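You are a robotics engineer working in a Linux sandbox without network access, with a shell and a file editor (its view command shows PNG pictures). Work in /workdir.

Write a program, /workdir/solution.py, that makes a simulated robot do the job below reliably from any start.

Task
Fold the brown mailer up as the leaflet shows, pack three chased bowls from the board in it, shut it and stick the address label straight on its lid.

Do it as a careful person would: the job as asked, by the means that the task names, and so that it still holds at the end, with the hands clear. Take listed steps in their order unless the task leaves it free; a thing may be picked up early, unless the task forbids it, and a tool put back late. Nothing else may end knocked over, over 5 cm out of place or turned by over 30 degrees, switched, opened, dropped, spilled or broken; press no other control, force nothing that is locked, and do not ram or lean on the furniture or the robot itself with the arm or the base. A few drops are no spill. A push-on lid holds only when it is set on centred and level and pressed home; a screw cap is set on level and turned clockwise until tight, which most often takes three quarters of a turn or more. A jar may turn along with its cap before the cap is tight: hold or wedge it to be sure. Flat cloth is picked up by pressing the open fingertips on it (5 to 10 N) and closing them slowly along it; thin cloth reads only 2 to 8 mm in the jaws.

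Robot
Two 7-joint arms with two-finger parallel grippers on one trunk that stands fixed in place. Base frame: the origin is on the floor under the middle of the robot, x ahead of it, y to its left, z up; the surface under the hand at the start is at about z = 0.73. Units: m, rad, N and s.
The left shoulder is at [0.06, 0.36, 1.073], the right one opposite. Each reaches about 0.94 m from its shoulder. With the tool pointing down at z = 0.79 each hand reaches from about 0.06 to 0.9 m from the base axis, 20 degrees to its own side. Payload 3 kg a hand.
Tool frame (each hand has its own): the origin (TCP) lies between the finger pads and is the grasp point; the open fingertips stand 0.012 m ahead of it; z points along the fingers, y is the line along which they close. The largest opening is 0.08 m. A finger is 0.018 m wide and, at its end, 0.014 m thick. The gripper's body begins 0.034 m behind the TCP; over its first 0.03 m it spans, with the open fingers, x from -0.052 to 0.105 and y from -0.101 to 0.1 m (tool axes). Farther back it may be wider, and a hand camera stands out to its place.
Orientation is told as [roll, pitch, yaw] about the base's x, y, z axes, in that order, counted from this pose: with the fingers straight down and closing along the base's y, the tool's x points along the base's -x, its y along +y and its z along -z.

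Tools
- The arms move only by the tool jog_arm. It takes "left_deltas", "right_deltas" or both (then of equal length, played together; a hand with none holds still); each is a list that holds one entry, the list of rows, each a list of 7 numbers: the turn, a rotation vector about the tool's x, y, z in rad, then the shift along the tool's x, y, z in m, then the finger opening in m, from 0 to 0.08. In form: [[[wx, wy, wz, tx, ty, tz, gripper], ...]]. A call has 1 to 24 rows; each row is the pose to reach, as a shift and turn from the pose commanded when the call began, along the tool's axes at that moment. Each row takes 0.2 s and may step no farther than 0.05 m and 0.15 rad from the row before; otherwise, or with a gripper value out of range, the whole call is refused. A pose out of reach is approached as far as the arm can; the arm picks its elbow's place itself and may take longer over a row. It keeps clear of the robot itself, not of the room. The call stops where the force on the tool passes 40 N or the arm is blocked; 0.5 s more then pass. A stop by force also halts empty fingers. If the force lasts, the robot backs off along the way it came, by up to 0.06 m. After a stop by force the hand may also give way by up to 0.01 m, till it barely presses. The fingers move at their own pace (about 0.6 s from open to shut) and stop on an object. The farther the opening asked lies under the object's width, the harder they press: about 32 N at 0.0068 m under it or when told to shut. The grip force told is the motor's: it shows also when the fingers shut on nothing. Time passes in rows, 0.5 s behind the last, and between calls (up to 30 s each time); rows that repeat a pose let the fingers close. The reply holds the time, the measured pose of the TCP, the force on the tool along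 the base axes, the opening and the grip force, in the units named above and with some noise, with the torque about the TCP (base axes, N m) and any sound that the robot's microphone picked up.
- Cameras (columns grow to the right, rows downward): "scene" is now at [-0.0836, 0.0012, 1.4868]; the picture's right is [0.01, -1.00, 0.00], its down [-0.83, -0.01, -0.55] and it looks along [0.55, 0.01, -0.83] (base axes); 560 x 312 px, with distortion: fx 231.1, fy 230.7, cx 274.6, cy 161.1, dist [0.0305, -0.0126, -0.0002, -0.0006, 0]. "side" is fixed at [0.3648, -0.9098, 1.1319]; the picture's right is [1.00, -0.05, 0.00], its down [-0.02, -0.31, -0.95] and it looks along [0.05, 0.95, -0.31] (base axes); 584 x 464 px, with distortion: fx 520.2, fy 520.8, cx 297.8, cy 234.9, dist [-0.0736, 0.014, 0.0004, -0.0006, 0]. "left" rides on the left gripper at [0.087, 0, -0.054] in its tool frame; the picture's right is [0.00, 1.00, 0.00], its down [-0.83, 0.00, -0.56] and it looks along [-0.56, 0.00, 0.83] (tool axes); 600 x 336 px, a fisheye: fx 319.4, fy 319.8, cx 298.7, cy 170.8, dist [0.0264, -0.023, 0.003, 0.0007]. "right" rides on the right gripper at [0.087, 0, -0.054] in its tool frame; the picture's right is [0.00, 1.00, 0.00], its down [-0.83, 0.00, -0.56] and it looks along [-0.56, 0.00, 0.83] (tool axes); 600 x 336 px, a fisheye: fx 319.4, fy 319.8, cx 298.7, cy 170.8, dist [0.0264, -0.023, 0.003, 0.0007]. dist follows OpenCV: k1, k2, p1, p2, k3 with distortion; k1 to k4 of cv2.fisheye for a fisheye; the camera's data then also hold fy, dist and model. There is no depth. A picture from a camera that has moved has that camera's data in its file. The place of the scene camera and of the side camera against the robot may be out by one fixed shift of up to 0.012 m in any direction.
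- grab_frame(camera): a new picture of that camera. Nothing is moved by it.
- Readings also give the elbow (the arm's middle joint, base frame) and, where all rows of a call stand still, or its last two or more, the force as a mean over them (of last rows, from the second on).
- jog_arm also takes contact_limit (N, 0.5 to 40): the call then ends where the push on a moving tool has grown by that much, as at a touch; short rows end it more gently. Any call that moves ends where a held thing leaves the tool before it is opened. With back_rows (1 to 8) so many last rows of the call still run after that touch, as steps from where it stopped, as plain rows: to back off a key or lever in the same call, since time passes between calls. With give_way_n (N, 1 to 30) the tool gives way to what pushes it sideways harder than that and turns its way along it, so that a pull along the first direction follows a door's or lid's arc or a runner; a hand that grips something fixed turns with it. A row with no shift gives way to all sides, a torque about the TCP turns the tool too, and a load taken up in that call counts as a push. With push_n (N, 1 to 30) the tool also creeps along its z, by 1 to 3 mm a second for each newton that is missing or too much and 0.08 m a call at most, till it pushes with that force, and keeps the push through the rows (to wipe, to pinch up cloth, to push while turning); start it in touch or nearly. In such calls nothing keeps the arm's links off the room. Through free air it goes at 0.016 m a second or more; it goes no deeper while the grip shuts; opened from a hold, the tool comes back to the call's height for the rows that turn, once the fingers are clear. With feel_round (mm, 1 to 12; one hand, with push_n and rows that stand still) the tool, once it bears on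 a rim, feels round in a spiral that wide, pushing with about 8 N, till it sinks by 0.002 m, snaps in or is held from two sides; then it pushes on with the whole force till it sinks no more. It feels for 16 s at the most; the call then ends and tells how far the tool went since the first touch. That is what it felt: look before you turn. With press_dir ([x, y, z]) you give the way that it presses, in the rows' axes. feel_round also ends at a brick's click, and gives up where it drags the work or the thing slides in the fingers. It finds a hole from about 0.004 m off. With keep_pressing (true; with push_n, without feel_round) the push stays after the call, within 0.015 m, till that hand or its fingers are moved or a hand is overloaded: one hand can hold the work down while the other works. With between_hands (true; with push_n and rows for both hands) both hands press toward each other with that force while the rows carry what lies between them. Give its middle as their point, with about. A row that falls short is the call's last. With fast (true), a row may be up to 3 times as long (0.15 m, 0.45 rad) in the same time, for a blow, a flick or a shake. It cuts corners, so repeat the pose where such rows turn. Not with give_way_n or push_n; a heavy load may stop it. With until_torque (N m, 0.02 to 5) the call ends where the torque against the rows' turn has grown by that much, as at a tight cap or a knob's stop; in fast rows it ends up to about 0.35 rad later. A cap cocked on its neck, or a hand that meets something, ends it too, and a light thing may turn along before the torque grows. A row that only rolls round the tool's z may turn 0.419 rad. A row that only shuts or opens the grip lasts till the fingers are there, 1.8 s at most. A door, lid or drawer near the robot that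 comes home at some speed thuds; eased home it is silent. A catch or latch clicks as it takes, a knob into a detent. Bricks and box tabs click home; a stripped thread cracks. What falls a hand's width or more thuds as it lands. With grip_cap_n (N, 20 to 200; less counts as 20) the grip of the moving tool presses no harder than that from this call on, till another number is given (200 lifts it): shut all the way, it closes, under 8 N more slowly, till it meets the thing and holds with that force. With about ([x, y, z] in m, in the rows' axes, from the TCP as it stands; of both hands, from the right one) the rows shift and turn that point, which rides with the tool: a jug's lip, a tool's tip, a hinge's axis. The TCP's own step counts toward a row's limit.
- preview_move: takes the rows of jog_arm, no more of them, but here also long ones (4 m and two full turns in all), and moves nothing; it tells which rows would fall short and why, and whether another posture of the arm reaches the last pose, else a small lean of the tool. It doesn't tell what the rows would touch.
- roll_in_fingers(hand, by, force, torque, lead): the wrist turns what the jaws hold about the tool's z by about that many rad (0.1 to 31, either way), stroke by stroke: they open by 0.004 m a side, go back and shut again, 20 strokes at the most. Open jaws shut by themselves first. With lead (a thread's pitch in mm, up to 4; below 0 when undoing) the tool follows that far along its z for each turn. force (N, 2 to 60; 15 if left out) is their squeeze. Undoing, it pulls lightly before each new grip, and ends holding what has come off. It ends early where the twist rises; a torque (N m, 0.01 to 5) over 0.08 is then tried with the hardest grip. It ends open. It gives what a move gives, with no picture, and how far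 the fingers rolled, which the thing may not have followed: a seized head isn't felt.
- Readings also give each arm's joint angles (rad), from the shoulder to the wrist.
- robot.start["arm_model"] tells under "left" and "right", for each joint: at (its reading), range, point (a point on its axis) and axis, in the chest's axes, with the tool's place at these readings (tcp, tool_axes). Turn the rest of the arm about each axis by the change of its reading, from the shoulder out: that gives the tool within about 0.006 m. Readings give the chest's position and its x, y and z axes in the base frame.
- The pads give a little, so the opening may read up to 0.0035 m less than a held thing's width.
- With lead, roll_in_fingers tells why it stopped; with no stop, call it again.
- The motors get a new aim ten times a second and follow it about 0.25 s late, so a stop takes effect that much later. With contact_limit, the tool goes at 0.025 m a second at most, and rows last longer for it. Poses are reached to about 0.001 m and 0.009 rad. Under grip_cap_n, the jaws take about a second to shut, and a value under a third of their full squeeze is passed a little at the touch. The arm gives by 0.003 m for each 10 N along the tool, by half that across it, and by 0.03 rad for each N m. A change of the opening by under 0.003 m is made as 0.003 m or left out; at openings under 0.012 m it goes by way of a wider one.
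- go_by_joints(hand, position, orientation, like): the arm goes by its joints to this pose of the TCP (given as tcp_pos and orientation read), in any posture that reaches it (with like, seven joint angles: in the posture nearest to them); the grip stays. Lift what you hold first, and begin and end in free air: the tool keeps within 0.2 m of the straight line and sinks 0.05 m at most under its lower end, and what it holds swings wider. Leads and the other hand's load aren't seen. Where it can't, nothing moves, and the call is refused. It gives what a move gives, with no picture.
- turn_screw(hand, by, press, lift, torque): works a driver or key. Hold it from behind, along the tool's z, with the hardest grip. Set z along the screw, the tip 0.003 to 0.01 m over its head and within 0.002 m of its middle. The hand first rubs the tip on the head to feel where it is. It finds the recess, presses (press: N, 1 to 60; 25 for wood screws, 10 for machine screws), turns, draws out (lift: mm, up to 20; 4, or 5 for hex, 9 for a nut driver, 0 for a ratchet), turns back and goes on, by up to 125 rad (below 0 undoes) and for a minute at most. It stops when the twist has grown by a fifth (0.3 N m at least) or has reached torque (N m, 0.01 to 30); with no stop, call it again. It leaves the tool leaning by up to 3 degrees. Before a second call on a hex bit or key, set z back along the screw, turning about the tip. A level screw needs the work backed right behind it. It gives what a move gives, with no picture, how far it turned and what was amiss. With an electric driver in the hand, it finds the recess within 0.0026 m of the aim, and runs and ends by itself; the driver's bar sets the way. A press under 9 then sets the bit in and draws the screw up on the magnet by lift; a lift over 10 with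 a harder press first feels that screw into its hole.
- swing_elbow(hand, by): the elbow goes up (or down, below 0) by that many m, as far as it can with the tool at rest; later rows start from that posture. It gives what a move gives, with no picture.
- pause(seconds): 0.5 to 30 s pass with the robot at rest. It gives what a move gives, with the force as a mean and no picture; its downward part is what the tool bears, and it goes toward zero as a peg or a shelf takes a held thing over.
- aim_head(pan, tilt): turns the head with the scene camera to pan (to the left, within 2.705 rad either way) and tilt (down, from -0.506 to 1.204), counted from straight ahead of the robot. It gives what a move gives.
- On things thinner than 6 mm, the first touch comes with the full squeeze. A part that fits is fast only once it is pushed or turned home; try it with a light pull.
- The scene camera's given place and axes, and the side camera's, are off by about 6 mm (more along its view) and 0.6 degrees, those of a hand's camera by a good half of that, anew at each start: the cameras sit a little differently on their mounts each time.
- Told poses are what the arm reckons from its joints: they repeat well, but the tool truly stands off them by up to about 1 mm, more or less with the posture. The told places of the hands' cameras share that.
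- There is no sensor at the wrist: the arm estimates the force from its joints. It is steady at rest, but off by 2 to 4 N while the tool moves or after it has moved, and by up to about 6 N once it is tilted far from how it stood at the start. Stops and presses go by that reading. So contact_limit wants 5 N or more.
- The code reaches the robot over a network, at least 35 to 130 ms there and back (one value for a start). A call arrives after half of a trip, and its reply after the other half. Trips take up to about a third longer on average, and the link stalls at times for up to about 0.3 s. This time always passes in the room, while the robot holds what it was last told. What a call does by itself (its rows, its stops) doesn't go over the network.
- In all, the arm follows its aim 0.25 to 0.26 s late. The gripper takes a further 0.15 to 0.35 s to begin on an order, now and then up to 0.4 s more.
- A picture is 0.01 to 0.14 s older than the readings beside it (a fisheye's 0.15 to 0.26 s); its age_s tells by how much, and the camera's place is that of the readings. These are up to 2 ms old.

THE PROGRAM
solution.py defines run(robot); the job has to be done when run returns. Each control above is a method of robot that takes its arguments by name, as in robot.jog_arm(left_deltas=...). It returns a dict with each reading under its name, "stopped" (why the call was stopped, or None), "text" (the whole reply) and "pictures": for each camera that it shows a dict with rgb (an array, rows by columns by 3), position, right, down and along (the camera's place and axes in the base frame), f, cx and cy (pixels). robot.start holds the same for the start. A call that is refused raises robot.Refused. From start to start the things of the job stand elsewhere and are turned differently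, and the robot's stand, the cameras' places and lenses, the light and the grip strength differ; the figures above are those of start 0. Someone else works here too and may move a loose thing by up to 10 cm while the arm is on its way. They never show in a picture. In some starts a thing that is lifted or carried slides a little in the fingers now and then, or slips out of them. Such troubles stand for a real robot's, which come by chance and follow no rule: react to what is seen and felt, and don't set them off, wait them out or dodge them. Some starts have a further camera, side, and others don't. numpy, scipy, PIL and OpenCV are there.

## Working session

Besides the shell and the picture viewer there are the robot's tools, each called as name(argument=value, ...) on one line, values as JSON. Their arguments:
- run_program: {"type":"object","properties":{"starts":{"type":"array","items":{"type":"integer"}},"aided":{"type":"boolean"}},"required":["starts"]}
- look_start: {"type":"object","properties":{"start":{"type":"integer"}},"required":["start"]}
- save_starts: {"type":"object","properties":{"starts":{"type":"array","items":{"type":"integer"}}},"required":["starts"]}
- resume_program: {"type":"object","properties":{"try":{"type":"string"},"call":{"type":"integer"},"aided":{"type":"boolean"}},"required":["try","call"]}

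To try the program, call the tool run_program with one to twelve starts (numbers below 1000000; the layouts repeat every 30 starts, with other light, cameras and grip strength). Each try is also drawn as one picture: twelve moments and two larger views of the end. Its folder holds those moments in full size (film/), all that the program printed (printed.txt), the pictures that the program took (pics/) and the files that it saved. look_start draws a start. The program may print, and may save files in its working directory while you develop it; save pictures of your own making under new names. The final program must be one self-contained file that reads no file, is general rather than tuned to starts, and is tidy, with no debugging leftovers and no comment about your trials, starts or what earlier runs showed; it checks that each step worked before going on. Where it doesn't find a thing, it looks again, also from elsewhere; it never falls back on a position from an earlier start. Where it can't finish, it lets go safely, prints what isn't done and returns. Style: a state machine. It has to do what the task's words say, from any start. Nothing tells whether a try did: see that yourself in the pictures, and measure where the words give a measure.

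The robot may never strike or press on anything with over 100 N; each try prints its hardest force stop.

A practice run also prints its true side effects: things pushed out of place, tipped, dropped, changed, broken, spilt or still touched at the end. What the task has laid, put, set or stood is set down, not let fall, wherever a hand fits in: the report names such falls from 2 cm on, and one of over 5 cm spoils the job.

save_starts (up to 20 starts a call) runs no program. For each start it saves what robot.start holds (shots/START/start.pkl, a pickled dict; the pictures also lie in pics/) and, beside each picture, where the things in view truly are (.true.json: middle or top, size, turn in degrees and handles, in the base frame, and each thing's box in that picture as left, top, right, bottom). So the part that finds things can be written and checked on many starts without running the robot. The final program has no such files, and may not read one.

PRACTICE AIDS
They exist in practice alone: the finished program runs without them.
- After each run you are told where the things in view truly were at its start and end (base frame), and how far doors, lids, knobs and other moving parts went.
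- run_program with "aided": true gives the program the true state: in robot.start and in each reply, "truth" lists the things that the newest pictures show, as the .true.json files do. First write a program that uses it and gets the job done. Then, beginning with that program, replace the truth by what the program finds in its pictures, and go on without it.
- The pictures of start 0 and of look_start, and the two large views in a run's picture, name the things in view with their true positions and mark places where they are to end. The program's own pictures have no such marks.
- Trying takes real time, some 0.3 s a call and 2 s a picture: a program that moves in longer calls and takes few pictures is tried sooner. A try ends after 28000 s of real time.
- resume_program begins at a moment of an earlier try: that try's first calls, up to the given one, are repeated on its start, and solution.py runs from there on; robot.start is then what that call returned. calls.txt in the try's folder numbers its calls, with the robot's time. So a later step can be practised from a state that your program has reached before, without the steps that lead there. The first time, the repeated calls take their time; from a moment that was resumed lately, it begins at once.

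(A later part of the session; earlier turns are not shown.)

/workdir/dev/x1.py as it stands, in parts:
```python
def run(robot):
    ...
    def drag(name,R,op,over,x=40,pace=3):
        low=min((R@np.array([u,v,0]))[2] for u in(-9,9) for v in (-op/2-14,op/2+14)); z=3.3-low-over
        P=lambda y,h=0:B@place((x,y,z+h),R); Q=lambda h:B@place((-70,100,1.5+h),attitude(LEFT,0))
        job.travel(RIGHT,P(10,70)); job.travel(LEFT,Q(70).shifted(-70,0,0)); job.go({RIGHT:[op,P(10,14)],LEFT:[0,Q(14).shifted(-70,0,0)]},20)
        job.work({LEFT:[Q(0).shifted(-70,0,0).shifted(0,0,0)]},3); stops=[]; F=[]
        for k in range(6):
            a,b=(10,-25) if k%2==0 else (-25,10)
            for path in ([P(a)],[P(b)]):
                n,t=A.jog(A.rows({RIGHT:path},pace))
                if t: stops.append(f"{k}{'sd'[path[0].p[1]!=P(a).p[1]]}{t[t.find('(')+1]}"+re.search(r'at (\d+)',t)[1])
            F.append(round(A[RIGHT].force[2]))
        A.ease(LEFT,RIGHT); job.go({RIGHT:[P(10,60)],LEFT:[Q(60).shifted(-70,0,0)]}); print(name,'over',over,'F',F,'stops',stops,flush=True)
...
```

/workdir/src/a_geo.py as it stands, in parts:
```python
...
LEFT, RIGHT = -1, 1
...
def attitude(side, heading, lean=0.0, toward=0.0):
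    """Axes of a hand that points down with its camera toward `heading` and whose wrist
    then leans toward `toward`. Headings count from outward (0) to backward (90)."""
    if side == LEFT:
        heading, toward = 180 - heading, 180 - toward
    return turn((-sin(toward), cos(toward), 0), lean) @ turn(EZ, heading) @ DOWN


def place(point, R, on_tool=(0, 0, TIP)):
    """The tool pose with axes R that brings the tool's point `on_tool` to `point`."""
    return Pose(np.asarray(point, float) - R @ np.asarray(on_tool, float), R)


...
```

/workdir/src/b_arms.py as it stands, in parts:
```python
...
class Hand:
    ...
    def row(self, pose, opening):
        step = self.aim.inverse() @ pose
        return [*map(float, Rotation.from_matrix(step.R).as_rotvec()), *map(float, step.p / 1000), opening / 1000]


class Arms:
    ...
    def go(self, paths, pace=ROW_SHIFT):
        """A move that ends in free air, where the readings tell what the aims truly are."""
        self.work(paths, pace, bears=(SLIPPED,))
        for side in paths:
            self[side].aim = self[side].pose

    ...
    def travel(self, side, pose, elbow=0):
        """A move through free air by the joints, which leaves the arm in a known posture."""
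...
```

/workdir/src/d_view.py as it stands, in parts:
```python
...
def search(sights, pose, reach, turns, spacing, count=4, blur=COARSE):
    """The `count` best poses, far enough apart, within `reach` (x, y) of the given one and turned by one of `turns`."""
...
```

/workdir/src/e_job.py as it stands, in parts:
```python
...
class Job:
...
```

run_program(starts=[12], aided=false)

```text
start 12: the program crashed; ended at 34 s after 19 calls; force stops 0; side effects: none; picture: runs/068_start12/film.png
truly, at the start (base frame, m): brown mailer middle [0.571, 0.063, 0.731], turned -93.0 degrees; chased bowl middle [0.545, 0.366, 0.751], turned -65.0 degrees; brown mailer inside top [0.575, 0.063, 0.733], turned -93.0 degrees; chased bowl middle [0.717, 0.447, 0.751], turned -65.0 degrees; chased bowl middle [0.631, 0.407, 0.751], turned -65.0 degrees; address label middle [0.573, -0.291, 0.805], turned -74.0 degrees; label feeder middle [0.614, -0.28, 0.767], turned -74.0 degrees; brown mailer right back ear middle [0.648, -0.067, 0.731], turned to 0.0 degrees (shut 90.0, open 0.0); brown mailer right lid wing middle [0.736, -0.057, 0.731], turned to 0.0 degrees (shut 90.0, open 0.0); brown mailer right inner wall middle [0.561, -0.125, 0.731], turned to 0.0 degrees (shut 90.0, open 0.0); brown mailer right wall top middle [0.562, -0.096, 0.731], turned to 0.0 degrees (shut 90.0, open 0.0); brown mailer right outer wall middle [0.564, -0.066, 0.731], turned to -0.0 degrees (shut 90.0, open 0.0); brown mailer back wall middle [0.656, 0.059, 0.731], turned to -0.0 degrees (shut 90.0, open 0.0); brown mailer right front ear middle [0.48, -0.058, 0.731], turned to -0.0 degrees (shut 90.0, open 0.0); brown mailer lid middle [0.74, 0.055, 0.731], turned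 to -0.0 degrees (shut 90.0, open 0.0); board middle [0.631, 0.407, 0.735], turned -65.0 degrees
truly, at the end (base frame, m): brown mailer middle [0.571, 0.063, 0.731], turned -93.0 degrees; chased bowl middle [0.545, 0.366, 0.751], turned -65.0 degrees; brown mailer inside top [0.575, 0.063, 0.733], turned -93.0 degrees; chased bowl middle [0.717, 0.447, 0.751], turned -65.0 degrees; chased bowl middle [0.631, 0.407, 0.751], turned -65.0 degrees; address label middle [0.573, -0.291, 0.805], turned -74.0 degrees; brown mailer back wall middle [0.656, 0.059, 0.731], turned to -0.0 degrees (shut 90.0, open 0.0); brown mailer right outer wall middle [0.564, -0.066, 0.731], turned to -0.0 degrees (shut 90.0, open 0.0); brown mailer front wall middle [0.486, 0.068, 0.731], turned to 0.0 degrees (shut 90.0, open 0.0); brown mailer right back ear middle [0.648, -0.067, 0.731], turned to 0.0 degrees (shut 90.0, open 0.0); brown mailer right wall top middle [0.562, -0.096, 0.731], turned to 0.0 degrees (shut 90.0, open 0.0); brown mailer right front ear middle [0.48, -0.058, 0.731], turned to -0.0 degrees (shut 90.0, open 0.0); brown mailer right inner wall middle [0.561, -0.125, 0.731], turned to 0.0 degrees (shut 90.0, open 0.0); brown mailer lid middle [0.74, 0.055, 0.731], turned to -0.0 degrees (shut 90.0, open 0.0); brown mailer left outer wall middle [0.578, 0.193, 0.731], turned to -0.0 degrees (shut 90.0, open 0.0); brown mailer right lid wing middle [0.736, -0.057, 0.731], turned to 0.0 degrees (shut 90.0, open 0.0)
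truly, parts that move: brown mailer right back ear turns from 90 (shut) to 0 (open) degrees: 0 at the start, 0 to 0 on the way, 0 at the end; brown mailer right lid wing turns from 90 (shut) to 0 (open) degrees: 0 at the start, 0 to 0 on the way, 0 at the end; brown mailer right inner wall turns from 90 (shut) to 0 (open) degrees: 0 at the start, 0 to 0 on the way, 0 at the end; brown mailer right wall top turns from 90 (shut) to 0 (open) degrees: 0 at the start, 0 to 0 on the way, 0 at the end; brown mailer right outer wall turns from 90 (shut) to 0 (open) degrees: -0 at the start, -0 to -0 on the way, -0 at the end; brown mailer back wall turns from 90 (shut) to 0 (open) degrees: -0 at the start, -0 to -0 on the way, -0 at the end; brown mailer right front ear turns from 90 (shut) to 0 (open) degrees: -0 at the start, -0 to -0 on the way, -0 at the end; brown mailer lid turns from 90 (shut) to 0 (open) degrees: -0 at the start, -0 to -0 on the way, -0 at the end
   stock M=[-63.6 570. ] y-3 edge 413 [-1.4  0.9  0.6] [-1.2  0.3 -9.6]
Traceback (most recent call last):
  File "solution.py", line 1806, in run
    drag('lean17',attitude(RIGHT,90,17,90),50,over)
    ~~~~^^^^^^^^^^^^^^^^^^^^^^^^^^^^^^^^^^^^^^^^^^^
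  File "solution.py", line 1796, in drag
    job.travel(RIGHT,P(10,70)); job.travel(LEFT,Q(70).shifted(-70,0,0)); job.go({RIGHT:[op,P(10,14)],LEFT:[0,Q(14).shifted(-70,0,0)]},20)
                                ~~~~~~~~~~^^^^^^^^^^^^^^^^^^^^^^^^^^^^^
  File "solution.py", line 387, in travel
    reply = self.read(self.robot.go_by_joints(hand=hand.name, position=(goal.p / 1000).tolist(),
                      ~~~~~~~~~~~~~~~~~~~~~~~^^^^^^^^^^^^^^^^^^^^^^^^^^^^^^^^^^^^^^^^^^^^^^^^^^^
Refused: it found no way there; nothing moved
```

```bash
cd /workdir; sed -i 's/place((-70,100,1.5+h),attitude(LEFT,0))/place((-120,0,1.5+h),attitude(LEFT,0))/' dev/x1.py; dev/mk3 x1.py
```

```text
(no output)
```

run_program(starts=[12], aided=true)

```text
start 12: the program ran to its end; ended at 252 s after 142 calls; force stops 0; side effects: none; picture: runs/069_start12/film.png
truly, at the start (base frame, m): brown mailer middle [0.571, 0.063, 0.731], turned -93.0 degrees; chased bowl middle [0.545, 0.366, 0.751], turned -65.0 degrees; brown mailer inside top [0.575, 0.063, 0.733], turned -93.0 degrees; chased bowl middle [0.717, 0.447, 0.751], turned -65.0 degrees; chased bowl middle [0.631, 0.407, 0.751], turned -65.0 degrees; address label middle [0.573, -0.291, 0.805], turned -74.0 degrees; label feeder middle [0.614, -0.28, 0.767], turned -74.0 degrees; brown mailer right back ear middle [0.648, -0.067, 0.731], turned to 0.0 degrees (shut 90.0, open 0.0); brown mailer right lid wing middle [0.736, -0.057, 0.731], turned to 0.0 degrees (shut 90.0, open 0.0); brown mailer right inner wall middle [0.561, -0.125, 0.731], turned to 0.0 degrees (shut 90.0, open 0.0); brown mailer right wall top middle [0.562, -0.096, 0.731], turned to 0.0 degrees (shut 90.0, open 0.0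); brown mailer right outer wall middle [0.564, -0.066, 0.731], turned to -0.0 degrees (shut 90.0, open 0.0); brown mailer back wall middle [0.656, 0.059, 0.731], turned to -0.0 degrees (shut 90.0, open 0.0); brown mailer right front ear middle [0.48, -0.058, 0.731], turned to -0.0 degrees (shut 90.0, open 0.0); brown mailer lid middle [0.74, 0.055, 0.731], turned to -0.0 degrees (shut 90.0, open 0.0); board middle [0.631, 0.407, 0.735], turned -65.0 degrees
truly, at the end (base frame, m): brown mailer middle [0.608, 0.075, 0.732], turned -88.0 degrees; chased bowl middle [0.545, 0.367, 0.751], turned -65.0 degrees; brown mailer inside top [0.612, 0.075, 0.733], turned -88.0 degrees; chased bowl middle [0.717, 0.448, 0.751], turned -65.0 degrees; chased bowl middle [0.631, 0.407, 0.751], turned -65.0 degrees; address label middle [0.573, -0.291, 0.805], turned -74.0 degrees; brown mailer left front ear middle [0.52, 0.198, 0.732], turned to 0.0 degrees (shut 90.0, open 0.0); brown mailer right front ear middle [0.528, -0.053, 0.732], turned to 0.0 degrees (shut 90.0, open 0.0); brown mailer left wall top middle [0.603, 0.235, 0.732], turned to -0.0 degrees (shut 90.0, open 0.0); brown mailer left outer wall middle [0.604, 0.205, 0.732], turned to -0.0 degrees (shut 90.0, open 0.0); brown mailer left inner wall middle [0.602, 0.264, 0.732], turned to 0.0 degrees (shut 90.0, open 0.0); brown mailer right wall top middle [0.613, -0.085, 0.732], turned to -0.0 degrees (shut 90.0, open 0.0); brown mailer right inner wall middle [0.614, -0.114, 0.732], turned to -0.0 degrees (shut 90.0, open 0.0); brown mailer right outer wall middle [0.612, -0.055, 0.732], turned to 0.0 degrees (shut 90.0, open 0.0); brown mailer front wall middle [0.523, 0.072, 0.732], turned to 0.0 degrees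 (shut 90.0, open 0.0); label feeder middle [0.614, -0.28, 0.767], turned -74.0 degrees
truly, parts that move: brown mailer right back ear turns from 90 (shut) to 0 (open) degrees: 0 at the start, 0 to 0 on the way, 0 at the end; brown mailer right lid wing turns from 90 (shut) to 0 (open) degrees: 0 at the start, 0 to 0 on the way, 0 at the end; brown mailer right inner wall turns from 90 (shut) to 0 (open) degrees: 0 at the start, 0 to 0 on the way, -0 at the end; brown mailer right wall top turns from 90 (shut) to 0 (open) degrees: 0 at the start, 0 to 0 on the way, -0 at the end; brown mailer right outer wall turns from 90 (shut) to 0 (open) degrees: -0 at the start, -0 to -0 on the way, 0 at the end; brown mailer back wall turns from 90 (shut) to 0 (open) degrees: -0 at the start, -0 to -0 on the way, -0 at the end; brown mailer right front ear turns from 90 (shut) to 0 (open) degrees: -0 at the start, -0 to -0 on the way, 0 at the end; brown mailer lid turns from 90 (shut) to 0 (open) degrees: -0 at the start, -0 to -0 on the way, -0 at the end
   stock M=[-63.7 569.9] y-3 edge 413 mailer e-1,-1,-0 board e-1,-3,0  label e-0,-1,-1 [-1.3  0.7  0.6] [-1.3  0.5 -9.5]
lean17 over 2 F [6, 7, 6, 8, 6, 6] stops []
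flat over 2 F [5, 5, 5, 7, 5, 6] stops []
   <9 t19> M=-67,593,4 d=-4,23,7 e=0,-1,-0 q1.5
lean17 over 4 F [7, 13, 8, 10, 8, 9] stops []
flat over 4 F [6, 10, 7, 9, 6, 10] stops []
   <11 t19> M=-69,600,3 d=-2,7,-0 e=-0,-1,0 q1.5
lean17 over 7 F [11, 16, 12, 16, 12, 16] stops []
flat over 7 F [10, 13, 10, 13, 11, 14] stops []
   <13 t19> M=-76,607,2 d=-6,7,-1 e=-1,-1,-0 q1.5
```

```bash
cd /workdir; cat > dev/x2.py <<'EOF'
def run(robot):
    job=Job(robot); A=job.arms; h=A[LEFT]
    job.go({RIGHT:[place((330,400,300),attitude(RIGHT,-90))]})
    def limit(x,z,R):
        job.travel(LEFT,place((x,270,z+110),R)); job.go({LEFT:[0,place((x,270,z+100),R)]})
        rows=[h.row(place((x,y,z),R),0) for y in range(230,120,-5)]
        t=robot.preview_move(left_deltas=[rows])['text']; m=re.search(r'row (\d+)',t)
        return (230-5*(int(m[1])-1), t[m.start():m.start()+50]) if m else 'ok'
    for x,hd,lean,z in ((-28,-90,10,-12),(-28,-90,10,20),(-28,-90,0,-12),(-28,-90,26,20),(-28,-60,10,-12),(-28,-45,10,-12),(-80,-90,10,-12),(-28,-120,10,-12),(-70,0,0,25)):
        print(x,hd,lean,z,limit(x,z,attitude(LEFT,hd,lean,-90)))
EOF
dev/mk3 x2.py
```

```text
(no output)
```

run_program(starts=[0], aided=true)

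```text
start 0: the program ran to its end; ended at 39 s after 33 calls; force stops 0; side effects: none; picture: runs/070_start0/film.png
truly, at the start (base frame, m): brown mailer middle [0.393, 0.005, 0.731], turned -53.0 degrees; chased bowl middle [0.536, 0.386, 0.751], turned -75.0 degrees; brown mailer inside top [0.396, 0.008, 0.733], turned -53.0 degrees; chased bowl middle [0.444, 0.362, 0.751], turned -75.0 degrees; chased bowl middle [0.353, 0.338, 0.751], turned -75.0 degrees; address label middle [0.427, -0.37, 0.805], turned -116.0 degrees; board middle [0.444, 0.362, 0.735], turned -75.0 degrees; leaflet middle [0.825, 0.06, 0.863], turned -78.0 degrees; brown mailer right inner wall middle [0.507, -0.146, 0.731], turned to 0.0 degrees (shut 90.0, open 0.0); brown mailer right back ear middle [0.536, -0.045, 0.731], turned to 0.0 degrees (shut 90.0, open 0.0); brown mailer right wall top middle [0.489, -0.122, 0.731], turned to 0.0 degrees (shut 90.0, open 0.0); brown mailer right lid wing middle [0.597, 0.019, 0.731], turned to 0.0 degrees (shut 90.0, open 0.0); brown mailer left lid wing middle [0.463, 0.197, 0.731], turned to 0.0 degrees (shut 90.0, open 0.0); brown mailer right outer wall middle [0.471, -0.098, 0.731], turned to -0.0 degrees (shut 90.0, open 0.0); brown mailer left back ear middle [0.385, 0.157, 0.731], turned to 0.0 degrees (shut 90.0, open 0.0); brown mailer left inner wall middle [0.279, 0.157, 0.731], turned to 0.0 degrees (shut 90.0, open 0.0)
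truly, at the end (base frame, m): brown mailer middle [0.393, 0.005, 0.731], turned -53.0 degrees; chased bowl middle [0.536, 0.386, 0.751], turned -75.0 degrees; brown mailer inside top [0.396, 0.008, 0.733], turned -53.0 degrees; chased bowl middle [0.444, 0.362, 0.751], turned -75.0 degrees; chased bowl middle [0.353, 0.338, 0.751], turned -75.0 degrees; address label middle [0.427, -0.37, 0.805], turned -116.0 degrees; brown mailer left front ear middle [0.25, 0.055, 0.731], turned to -0.0 degrees (shut 90.0, open 0.0); brown mailer left outer wall middle [0.315, 0.109, 0.731], turned to -0.0 degrees (shut 90.0, open 0.0); brown mailer left wall top middle [0.297, 0.133, 0.731], turned to 0.0 degrees (shut 90.0, open 0.0); brown mailer left inner wall middle [0.279, 0.157, 0.731], turned to 0.0 degrees (shut 90.0, open 0.0); brown mailer front wall middle [0.325, -0.046, 0.731], turned to 0.0 degrees (shut 90.0, open 0.0); brown mailer left back ear middle [0.385, 0.157, 0.731], turned to 0.0 degrees (shut 90.0, open 0.0); brown mailer back wall middle [0.462, 0.057, 0.731], turned to -0.0 degrees (shut 90.0, open 0.0); brown mailer left lid wing middle [0.463, 0.197, 0.731], turned to 0.0 degrees (shut 90.0, open 0.0); brown mailer right front ear middle [0.401, -0.146, 0.731], turned to -0.0 degrees (shut 90.0, open 0.0); label feeder middle [0.466, -0.389, 0.767], turned -116.0 degrees
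truly, parts that move: brown mailer right inner wall turns from 90 (shut) to 0 (open) degrees: 0 at the start, 0 to 0 on the way, 0 at the end; brown mailer right back ear turns from 90 (shut) to 0 (open) degrees: 0 at the start, 0 to 0 on the way, 0 at the end; brown mailer right wall top turns from 90 (shut) to 0 (open) degrees: 0 at the start, 0 to 0 on the way, 0 at the end; brown mailer right lid wing turns from 90 (shut) to 0 (open) degrees: 0 at the start, 0 to 0 on the way, 0 at the end; brown mailer left lid wing turns from 90 (shut) to 0 (open) degrees: 0 at the start, 0 to 0 on the way, 0 at the end; brown mailer right outer wall turns from 90 (shut) to 0 (open) degrees: -0 at the start, -0 to -0 on the way, -0 at the end; brown mailer left back ear turns from 90 (shut) to 0 (open) degrees: 0 at the start, 0 to 0 on the way, 0 at the end; brown mailer left inner wall turns from 90 (shut) to 0 (open) degrees: 0 at the start, 0 to 0 on the way, 0 at the end
-28 -90 10 -12 (170, 'row 13, 14, 15, 16, 17, 18, 19, 20, 21, 22 (row 13')
-28 -90 10 20 ok
-28 -90 0 -12 (170, 'row 13, 14, 15, 16, 17, 18, 19, 20, 21, 22 (row 13')
-28 -90 26 20 ok
-28 -60 10 -12 (180, 'row 11, 12, 13, 14, 15, 16, 17, 18, 19, 20, 21, 22')
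-28 -45 10 -12 (185, 'row 10, 11, 12, 13, 14, 15, 16, 17, 18, 19, 20, 21')
-80 -90 10 -12 (170, 'row 13, 14, 15, 16, 17, 18, 19, 20, 21, 22 (row 13')
-28 -120 10 -12 (180, 'row 11, 12, 13, 14, 15, 16, 17, 18, 19, 20, 21, 22')
-70 0 0 25 ok
```

```bash
cd /workdir; ls src dev; wc -l src/*; cat src/a_geo.py src/b_arms.py
```

```text
dev:
chk.py
dev.py
dev2.py
dry.py
dry0.py
dryscene.py
e1.py
e10.py
e11.py
e12.py
e13.py
e14.py
e15.py
e16.py
e17.py
e18.py
e19.py
e2.py
e20.py
e3.py
e4.py
e5.py
e6.py
e7.py
e8.py
e9.py
e_job_old.py
fake.py
final
k2.py
kin.py
lg.py
lib0.py
mk
mk2
mk3
o1.py
o2.py
opt.py
opt_ear.py
r1.py
r2.py
scan.py
shadow.py
show.py
stage.py
steps.py
t1.py
t2.py
t3.py
t4.py
t5.py
t6.py
truth.py
upto.py
v0.py
v1.py
v2.py
v3.py
v4.py
v5.py
x1.py
x2.py

src:
a_geo.py
b_arms.py
c_moves.py
d_layout.py
d_scene.py
d_view.py
e_job.py
  168 src/a_geo.py
  229 src/b_arms.py
  174 src/c_moves.py
   77 src/d_layout.py
  184 src/d_scene.py
  200 src/d_view.py
  672 src/e_job.py
 1704 total
"""Folds a roll-end mailer, packs three bowls in it, shuts it and labels it.

Lengths are in mm and angles in degrees, except where the robot's own calls are made.
The mailer's frame has its origin on the table under the middle of the base, X toward
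the right side wall, Y toward the lid and Z up.
"""
import copy
import re
from collections import namedtuple

import cv2
import numpy as np
from scipy import ndimage, optimize
from scipy.spatial.transform import Rotation

LEFT, RIGHT = -1, 1
HAND = {LEFT: "left", RIGHT: "right"}
EX, EY, EZ = np.eye(3)


def vec(*values):
    return np.array(values, float)


def sin(angle):
    return np.sin(np.radians(angle))


def cos(angle):
    return np.cos(np.radians(angle))


def turn(axis, angle):
    return Rotation.from_rotvec(np.radians(angle) * np.asarray(axis, float)).as_matrix()


def wrap(angle):
    return (angle + 180) % 360 - 180


def steps(first, last, size):
    """Evenly spaced values after `first` up to `last`, at most `size` apart."""
    return np.linspace(first, last, int(np.ceil(abs(last - first) / size - 1e-9)) + 1)[1:]


class Pose:
    """A rigid placement; `a @ b` chains two, `a(points)` places points."""

    def __init__(self, p=(0, 0, 0), R=np.eye(3)):
        self.p, self.R = np.array(p, float), R

    def __matmul__(self, other):
        return Pose(self(other.p), self.R @ other.R)

    def __call__(self, points):
        return np.asarray(points, float) @ self.R.T + self.p

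    def inverse(self):
        return Pose(-self.R.T @ self.p, self.R.T)

    def shifted(self, *shift):
        return Pose(self.p + shift, self.R)


def yaw_of(pose):
    return np.degrees(np.arctan2(pose.R[1, 0], pose.R[0, 0]))


def hinge(point, axis, angle):
    R = turn(axis, angle)
    return Pose(point - R @ np.asarray(point, float), R)


# ---------------------------------------------------------------- the hand

TIP = 11.7                      # how far the fingertips stand ahead of the TCP
DOWN = np.diag([1.0, -1.0, -1.0])


def attitude(side, heading, lean=0.0, toward=0.0):
    """Axes of a hand that points down with its camera toward `heading` and whose wrist
    then leans toward `toward`. Headings count from outward (0) to backward (90)."""
    if side == LEFT:
        heading, toward = 180 - heading, 180 - toward
    return turn((-sin(toward), cos(toward), 0), lean) @ turn(EZ, heading) @ DOWN


def place(point, R, on_tool=(0, 0, TIP)):
    """The tool pose with axes R that brings the tool's point `on_tool` to `point`."""
    return Pose(np.asarray(point, float) - R @ np.asarray(on_tool, float), R)


def hand_boxes(opening):
    """The gripper as boxes (low corner, high corner) in its tool frame, fingertips first."""
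    half = opening / 2
    boxes = []
    for reach, top, end in ((14, -9, TIP), (19, -19, -9), (26, -34, -19)):
        boxes += [((-9, half, top), (9, half + reach, end)), ((-9, -half - reach, top), (9, -half, end))]
    boxes += [((-20, -102, -70), (20, 102, -34)), ((-26, -102, -108), (26, 102, -70)),
              ((-52, -16, -80), (-20, 16, -36)), ((20, -7, -85), (80, 7, -58)),
              ((70, -20, -85), (108, 20, -41)), ((-42, -42, -270), (42, 42, -108))]
    return np.array(boxes, float)


# ---------------------------------------------------------------- the blank

CARD = 3.0
MID = CARD / 2                  # the creases lie in the middle of the card
HALF_DEPTH, HALF_WIDTH = 59.0, 103.2
FRONT_HEIGHT, WALL_HEIGHT = 52.5, 53.2
WALL_TOP, INNER_HEIGHT = 6.7, 51.4
LID_DEPTH, TUCK_DEPTH = 114.4, 47.4
EAR_X, WING_X, WING_DEPTH = 100.0, 92.0, 44.0
LID_Y = HALF_DEPTH + WALL_HEIGHT
TUCK_Y = LID_Y + LID_DEPTH


def blank():
    """Panels of the flat blank: name -> (parent, point on its crease, crease axis, outline)."""
    def mirrored(half):
        return half + [(-x, y) for x, y in half[::-1]]

    def arc(x, y, radius, first, last, count):
        return [(x + radius * cos(a), y + radius * sin(a)) for a in np.linspace(first, last, count)]

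    edge, end = -HALF_DEPTH - FRONT_HEIGHT, TUCK_Y + TUCK_DEPTH
    panels = {
        "base": (None, (0, 0), EX, mirrored([(HALF_WIDTH, -HALF_DEPTH), (HALF_WIDTH, HALF_DEPTH)])),
        "front": ("base", (0, -HALF_DEPTH), -EX,
                  mirrored(arc(0, edge, 10, 80, 0, 5) + [(EAR_X, edge), (EAR_X, -HALF_DEPTH)])),
        "back": ("base", (0, HALF_DEPTH), EX, mirrored([(EAR_X, HALF_DEPTH), (EAR_X, LID_Y)])),
        "lid": ("back", (0, LID_Y), EX, mirrored([(WING_X, LID_Y), (WING_X, TUCK_Y)])),
        "tuck": ("lid", (0, TUCK_Y), EX, mirrored([(88, TUCK_Y)] + arc(68, end - 20, 20, 0, 90, 6))),
    }
    top_x = HALF_WIDTH + WALL_HEIGHT
    inner_x = top_x + WALL_TOP
    end_x = inner_x + INNER_HEIGHT
    ear = [(EAR_X, 62), (155, 62), (155, 95), (132, 109), (EAR_X, 110)]
    wing = [(WING_X, 114), (107, 120), (120, 131), (130, 146), (136, 164), (136, 204), (WING_X, 220)]
    inner = [(inner_x, -56.5), (end_x, -53.5), (end_x, -42), (end_x + 3, -42), (end_x + 3, -20), (end_x, -20)]
    inner += [(x, -y) for x, y in inner[::-1]]
    for side, name in HAND.items():
        def add(part, parent, x, outline):
            panels[f"{name} {part}"] = (parent, (side * x, 0), -side * EY, [(side * u, v) for u, v in outline])

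        add("front ear", "front", EAR_X, [(x, -y) for x, y in ear])
        add("back ear", "back", EAR_X, ear)
        add("wing", "lid", WING_X, wing)
        add("outer", "base", HALF_WIDTH, [(HALF_WIDTH, -60.5), (top_x, -60.5), (top_x, 60.5), (HALF_WIDTH, 60.5)])
        add("top", f"{name} outer", top_x, [(top_x, -58), (inner_x, -58), (inner_x, 58), (top_x, 58)])
        add("inner", f"{name} top", inner_x, inner)
    return {name: (parent, vec(*point, MID), axis, np.array([(x, y, MID) for x, y in outline]))
            for name, (parent, point, axis, outline) in panels.items()}


PANELS = blank()


def fold(angles):
    """For each panel, the pose that takes it from the flat blank to these crease angles."""
    poses = {}
    for name, (parent, point, axis, _) in PANELS.items():
        poses[name] = poses[parent] @ hinge(point, axis, angles.get(name, 0.0)) if parent else Pose()
    return poses


def part(side, name):
    return f"{HAND[side]} {name}"


# ---------------------------------------------------------------- the arms

TABLE = Pose((0, 0, 730), turn(EZ, -90))    # the working frame, as the robot's base sees it
TO_TABLE = TABLE.inverse()
UPSIDE_DOWN = np.diag([-1.0, 1.0, -1.0])    # the tool's axes where its orientation reads zero
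UPPER_ARM = 2
SHOULDER, WRIST = vec(360, 60, 343), vec(0, 0, -207)
STRAY = 30.0                    # mm by which a move by the joints may leave the straight line
ROW_SHIFT, ROW_TURN, ROWS = 48.0, 8.4, 24
GENTLE = 3.0                    # mm a row for coming into touch
OVERLOAD, SLIPPED = "passed its limit", "left the tool"
MID_HEADING = -52.0             # the middle of the wrist's range


class Failed(Exception):
    """A step did not work out."""


def lean_and_heading(side, R):
    """Splits a hand's axes into a lean (rotation vector) and a heading within the wrist's range."""
    axis = np.cross(EZ, -R[:, 2])
    size = np.linalg.norm(axis)
    lean = axis * np.arctan2(size, -R[2, 2]) / max(size, 1e-9)
    camera = Rotation.from_rotvec(-lean).apply(R[:, 0])
    heading = np.degrees(np.arctan2(camera[1], side * camera[0]))
    return lean, MID_HEADING + wrap(heading - MID_HEADING)


def between(side, a, b, shares):
    """Poses on the way from a to b that keep the wrist within its range."""
    (lean_a, heading_a), (lean_b, heading_b) = lean_and_heading(side, a.R), lean_and_heading(side, b.R)
    return [Pose(a.p + s * (b.p - a.p),
                 Rotation.from_rotvec(lean_a + s * (lean_b - lean_a)).as_matrix()
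                 @ attitude(side, heading_a + s * (heading_b - heading_a))) for s in shares]


def clear_of_shoulder(side, point):
    """The point, moved ahead if need be so that the elbow does not fold up to its stop."""
    x, y, z = point
    return vec(x, max(y, SHOULDER[1] + np.sqrt(max(340 ** 2 - (side * x - SHOULDER[0]) ** 2, 240 ** 2))), z)


def turn_size(a, b):
    return np.degrees(Rotation.from_matrix(a.R.T @ b.R).magnitude())


class Hand:
    """What one hand was last told (aim, opening) and what it last reported."""

    def __init__(self, side, start):
        self.side, self.name = side, HAND[side]
        self.model = {key: np.array(value) for key, value in start["arm_model"][self.name].items()
                      if key in ("at", "range", "point", "axis", "tcp", "tool_axes")}
        self.chest = TO_TABLE @ Pose(1000 * np.array(start["chest position"]))
        self.limits = self.model["range"].T + [[0.12], [-0.12]]
        self.read(start)
        self.aim, self.opening = self.pose, min(self.width, 80.0)

    def read(self, reply):
        R = Rotation.from_euler("xyz", reply[f"{self.name}_orientation"]).as_matrix() @ UPSIDE_DOWN
        self.pose = TO_TABLE @ Pose(1000 * np.array(reply[f"{self.name}_tcp_pos"]), R)
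        self.force = TO_TABLE.R @ reply[f"{self.name}_contact_force"]
        self.width = 1000 * reply[f"{self.name}_gripper_width"]
        self.joints = np.array(reply[f"{self.name}_joint angles"])

    def linkage(self, joints):
        """The joints' places and the tool's pose at these joint angles."""
        pose, points = self.chest, []
        for point, axis, angle in zip(1000 * self.model["point"], self.model["axis"], joints - self.model["at"]):
            points.append(pose(point))
            pose = pose @ hinge(point, axis / np.linalg.norm(axis), np.degrees(angle))
        return np.array(points), pose @ Pose(1000 * self.model["tcp"], self.model["tool_axes"].T)

    def swivel(self, joints):
        """How far the elbow is swung outward about the line from shoulder to wrist."""
        shoulder, elbow, wrist = self.linkage(joints)[0][1::2]
        level = np.cross(wrist - shoulder, EZ)
        up = np.cross(level, wrist - shoulder) / np.linalg.norm(wrist - shoulder)
        return np.degrees(np.arctan2(self.side * level @ (elbow - shoulder), up @ (elbow - shoulder)))

    def solve(self, pose, joints, misposture):
        """Joint angles near `joints` that put the tool at `pose` and keep `misposture` small."""
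        def misfit(joints):
            tool = self.linkage(joints)[1]
            twist = Rotation.from_matrix(tool.R @ pose.R.T).as_rotvec()
            return np.hstack([tool.p - pose.p, 300 * twist, misposture(joints)])

        return optimize.least_squares(misfit, np.clip(joints, *self.limits), bounds=self.limits, ftol=1e-4).x

    def postures(self, pose, elbow):
        """Joint angles on the way from an upright tool, with the arm in an upright plane, to the pose
        with the elbow swung out by `elbow`; the wrist stays where it is."""
        lean, heading = lean_and_heading(self.side, pose.R)
        upright = place(pose(WRIST), attitude(self.side, heading), WRIST)
        bearing = np.arctan2(SHOULDER[0] - self.side * upright.p[0], upright.p[1] - SHOULDER[1])
        joints = [bearing, 0.2, 0, 2.2, 0, 0.9, bearing - np.radians(heading + 90)]
        postures = [self.solve(upright, joints, lambda joints: 2 * joints[UPPER_ARM])]
        shares = steps(0, 1, 12 / max(abs(elbow), np.degrees(np.linalg.norm(lean)), 1))
        for share, tilted in zip(shares, between(self.side, upright, pose, shares)):
            def misposture(joints):
                return 0.05 * (self.swivel(joints) - share * elbow) if elbow else 2 * joints[UPPER_ARM]

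            postures.append(self.solve(place(pose(WRIST), tilted.R, WRIST), postures[-1], misposture))
        return postures

    def route(self, first, last, splits=3):
        """Postures up to `last` that keep the tool near the straight line from where `first` has it."""
        joints = (first + last) / 2
        middle = between(self.side, self.linkage(first)[1], self.linkage(last)[1], [0.5])[0]
        stray = self.linkage(joints)[1]
        if not splits or np.linalg.norm(stray.p - middle.p) + turn_size(stray, middle) < STRAY:
            return [last]
        joints = self.solve(middle, joints, lambda other: 3 * (other - joints))
        return self.route(first, joints, splits - 1) + self.route(joints, last, splits - 1)

    def row(self, pose, opening):
        step = self.aim.inverse() @ pose
        return [*map(float, Rotation.from_matrix(step.R).as_rotvec()), *map(float, step.p / 1000), opening / 1000]


class Arms:
    """Moves the hands along lists of poses; a number in such a list sets the finger opening."""

    def __init__(self, robot):
        self.robot = robot
        self.hands = {side: Hand(side, robot.start) for side in HAND}
        self.clicks = 0

    def __getitem__(self, side):
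        return self.hands[side]

    def read(self, reply):
        self.clicks += sum(line.count("click") for line in re.findall("heard:.*", reply["text"]))
        for hand in self.hands.values():
            hand.read(reply)
        return reply

    def rows(self, paths, pace):
        """Cuts the paths into rows; the hands pass their n-th poses together."""
        legs = {}
        for side, path in paths.items():
            pose, opening, legs[side] = self[side].aim, self[side].opening, []
            for item in path:
                if isinstance(item, Pose):
                    legs[side].append((pose, item, opening))
                    pose = item
                else:
                    opening = float(item)
            if not path or not isinstance(path[-1], Pose):
                legs[side].append((pose, pose, opening))
        rows = {side: [] for side in paths}
        for n in range(max(map(len, legs.values()))):
            now = {side: leg[n] if n < len(leg) else (leg[-1][1], *leg[-1][1:]) for side, leg in legs.items()}
            count = 1
            for side, (a, b, _) in now.items():
                way = between(side, a, b, np.linspace(0, 1, 9))
                turned = 8 * max(map(turn_size, way, way[1:]))
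                count = max(count, np.linalg.norm(b.p - a.p) / pace, turned / ROW_TURN)
            for side, (a, b, opening) in now.items():
                rows[side] += [(pose, opening) for pose in between(side, a, b, steps(0, 1, 1 / count))]
        return rows

    def jog(self, rows):
        """One call of the robot; tells how many rows it played, and why if not all."""
        deltas = {f"{HAND[side]}_deltas": [[self[side].row(*row) for row in rows[side]]] for side in rows}
        reply = self.read(self.robot.jog_arm(**deltas))
        short = re.search("out of reach.*", reply["text"])
        trouble = reply["stopped"] or (short and short[0])
        for side in rows:
            self[side].aim, self[side].opening = rows[side][-1]
        if not trouble:
            return ROWS, None
        for side in HAND if OVERLOAD in trouble else rows:
            self[side].aim = self[side].pose
        row = re.search(r"row (\d+)", trouble)
        return int(row[1]) - 1 if row else 0, trouble

    def work(self, paths, pace=10.0, bears=(OVERLOAD, SLIPPED)):
        """Plays the paths at `pace` mm a row at most. The hands may be in touch with something.
        A few stops of the kinds that it `bears`, a jolt or card that yields in the fingers, are taken up again."""
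        rows, setbacks = self.rows(paths, pace), 0
        resting = {side: [self[side].aim] for side in HAND if side not in paths}
        while any(rows.values()):
            played, trouble = self.jog({side: rows[side][:ROWS] for side in rows})
            rows = {side: rows[side][max(played - bool(trouble), 0):] for side in rows}
            if trouble:
                setbacks += 1
                if setbacks > 3 or not any(kind in trouble for kind in bears):
                    raise Failed(trouble)
                if resting and OVERLOAD in trouble:
                    self.jog(self.first_rows(resting))
                again = self.first_rows({side: [rows[side][0][1], rows[side][0][0]] for side in rows}, whole=True)
                rows = {side: again[side] + rows[side][1:] for side in rows}

    def first_rows(self, paths, whole=False):
        return {side: rows if whole else rows[:ROWS] for side, rows in self.rows(paths, GENTLE).items()}

    def go(self, paths, pace=ROW_SHIFT):
        """A move that ends in free air, where the readings tell what the aims truly are."""
        self.work(paths, pace, bears=(SLIPPED,))
        for side in paths:
            self[side].aim = self[side].pose

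    def ease(self, *sides):
        """Takes the pressure off hands that press on something, without letting them slide."""
        self.work({side: [self[side].pose, self[side].pose.shifted(0, 0, 4)] for side in sides}, GENTLE)

    def travel(self, side, pose, elbow=0):
        """A move through free air by the joints, which leaves the arm in a known posture."""
        hand = self[side]
        last = hand.postures(pose, elbow)[-1]
        if np.abs(last - hand.joints).max() < 0.03:
            return self.go({side: [pose]})
        for joints in hand.route(hand.joints, last):
            goal = TABLE @ hand.linkage(joints)[1]
            orientation = Rotation.from_matrix(goal.R @ UPSIDE_DOWN).as_euler("xyz")
            reply = self.read(self.robot.go_by_joints(hand=hand.name, position=(goal.p / 1000).tolist(),
                                                      orientation=orientation.tolist(), like=joints.tolist()))
            hand.aim = hand.pose
            if reply["stopped"]:
                raise Failed(reply["stopped"])

    def grip(self, side, opening):
        self.work({side: [opening]})

    def wait(self, seconds):
        self.read(self.robot.pause(seconds=seconds))
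```

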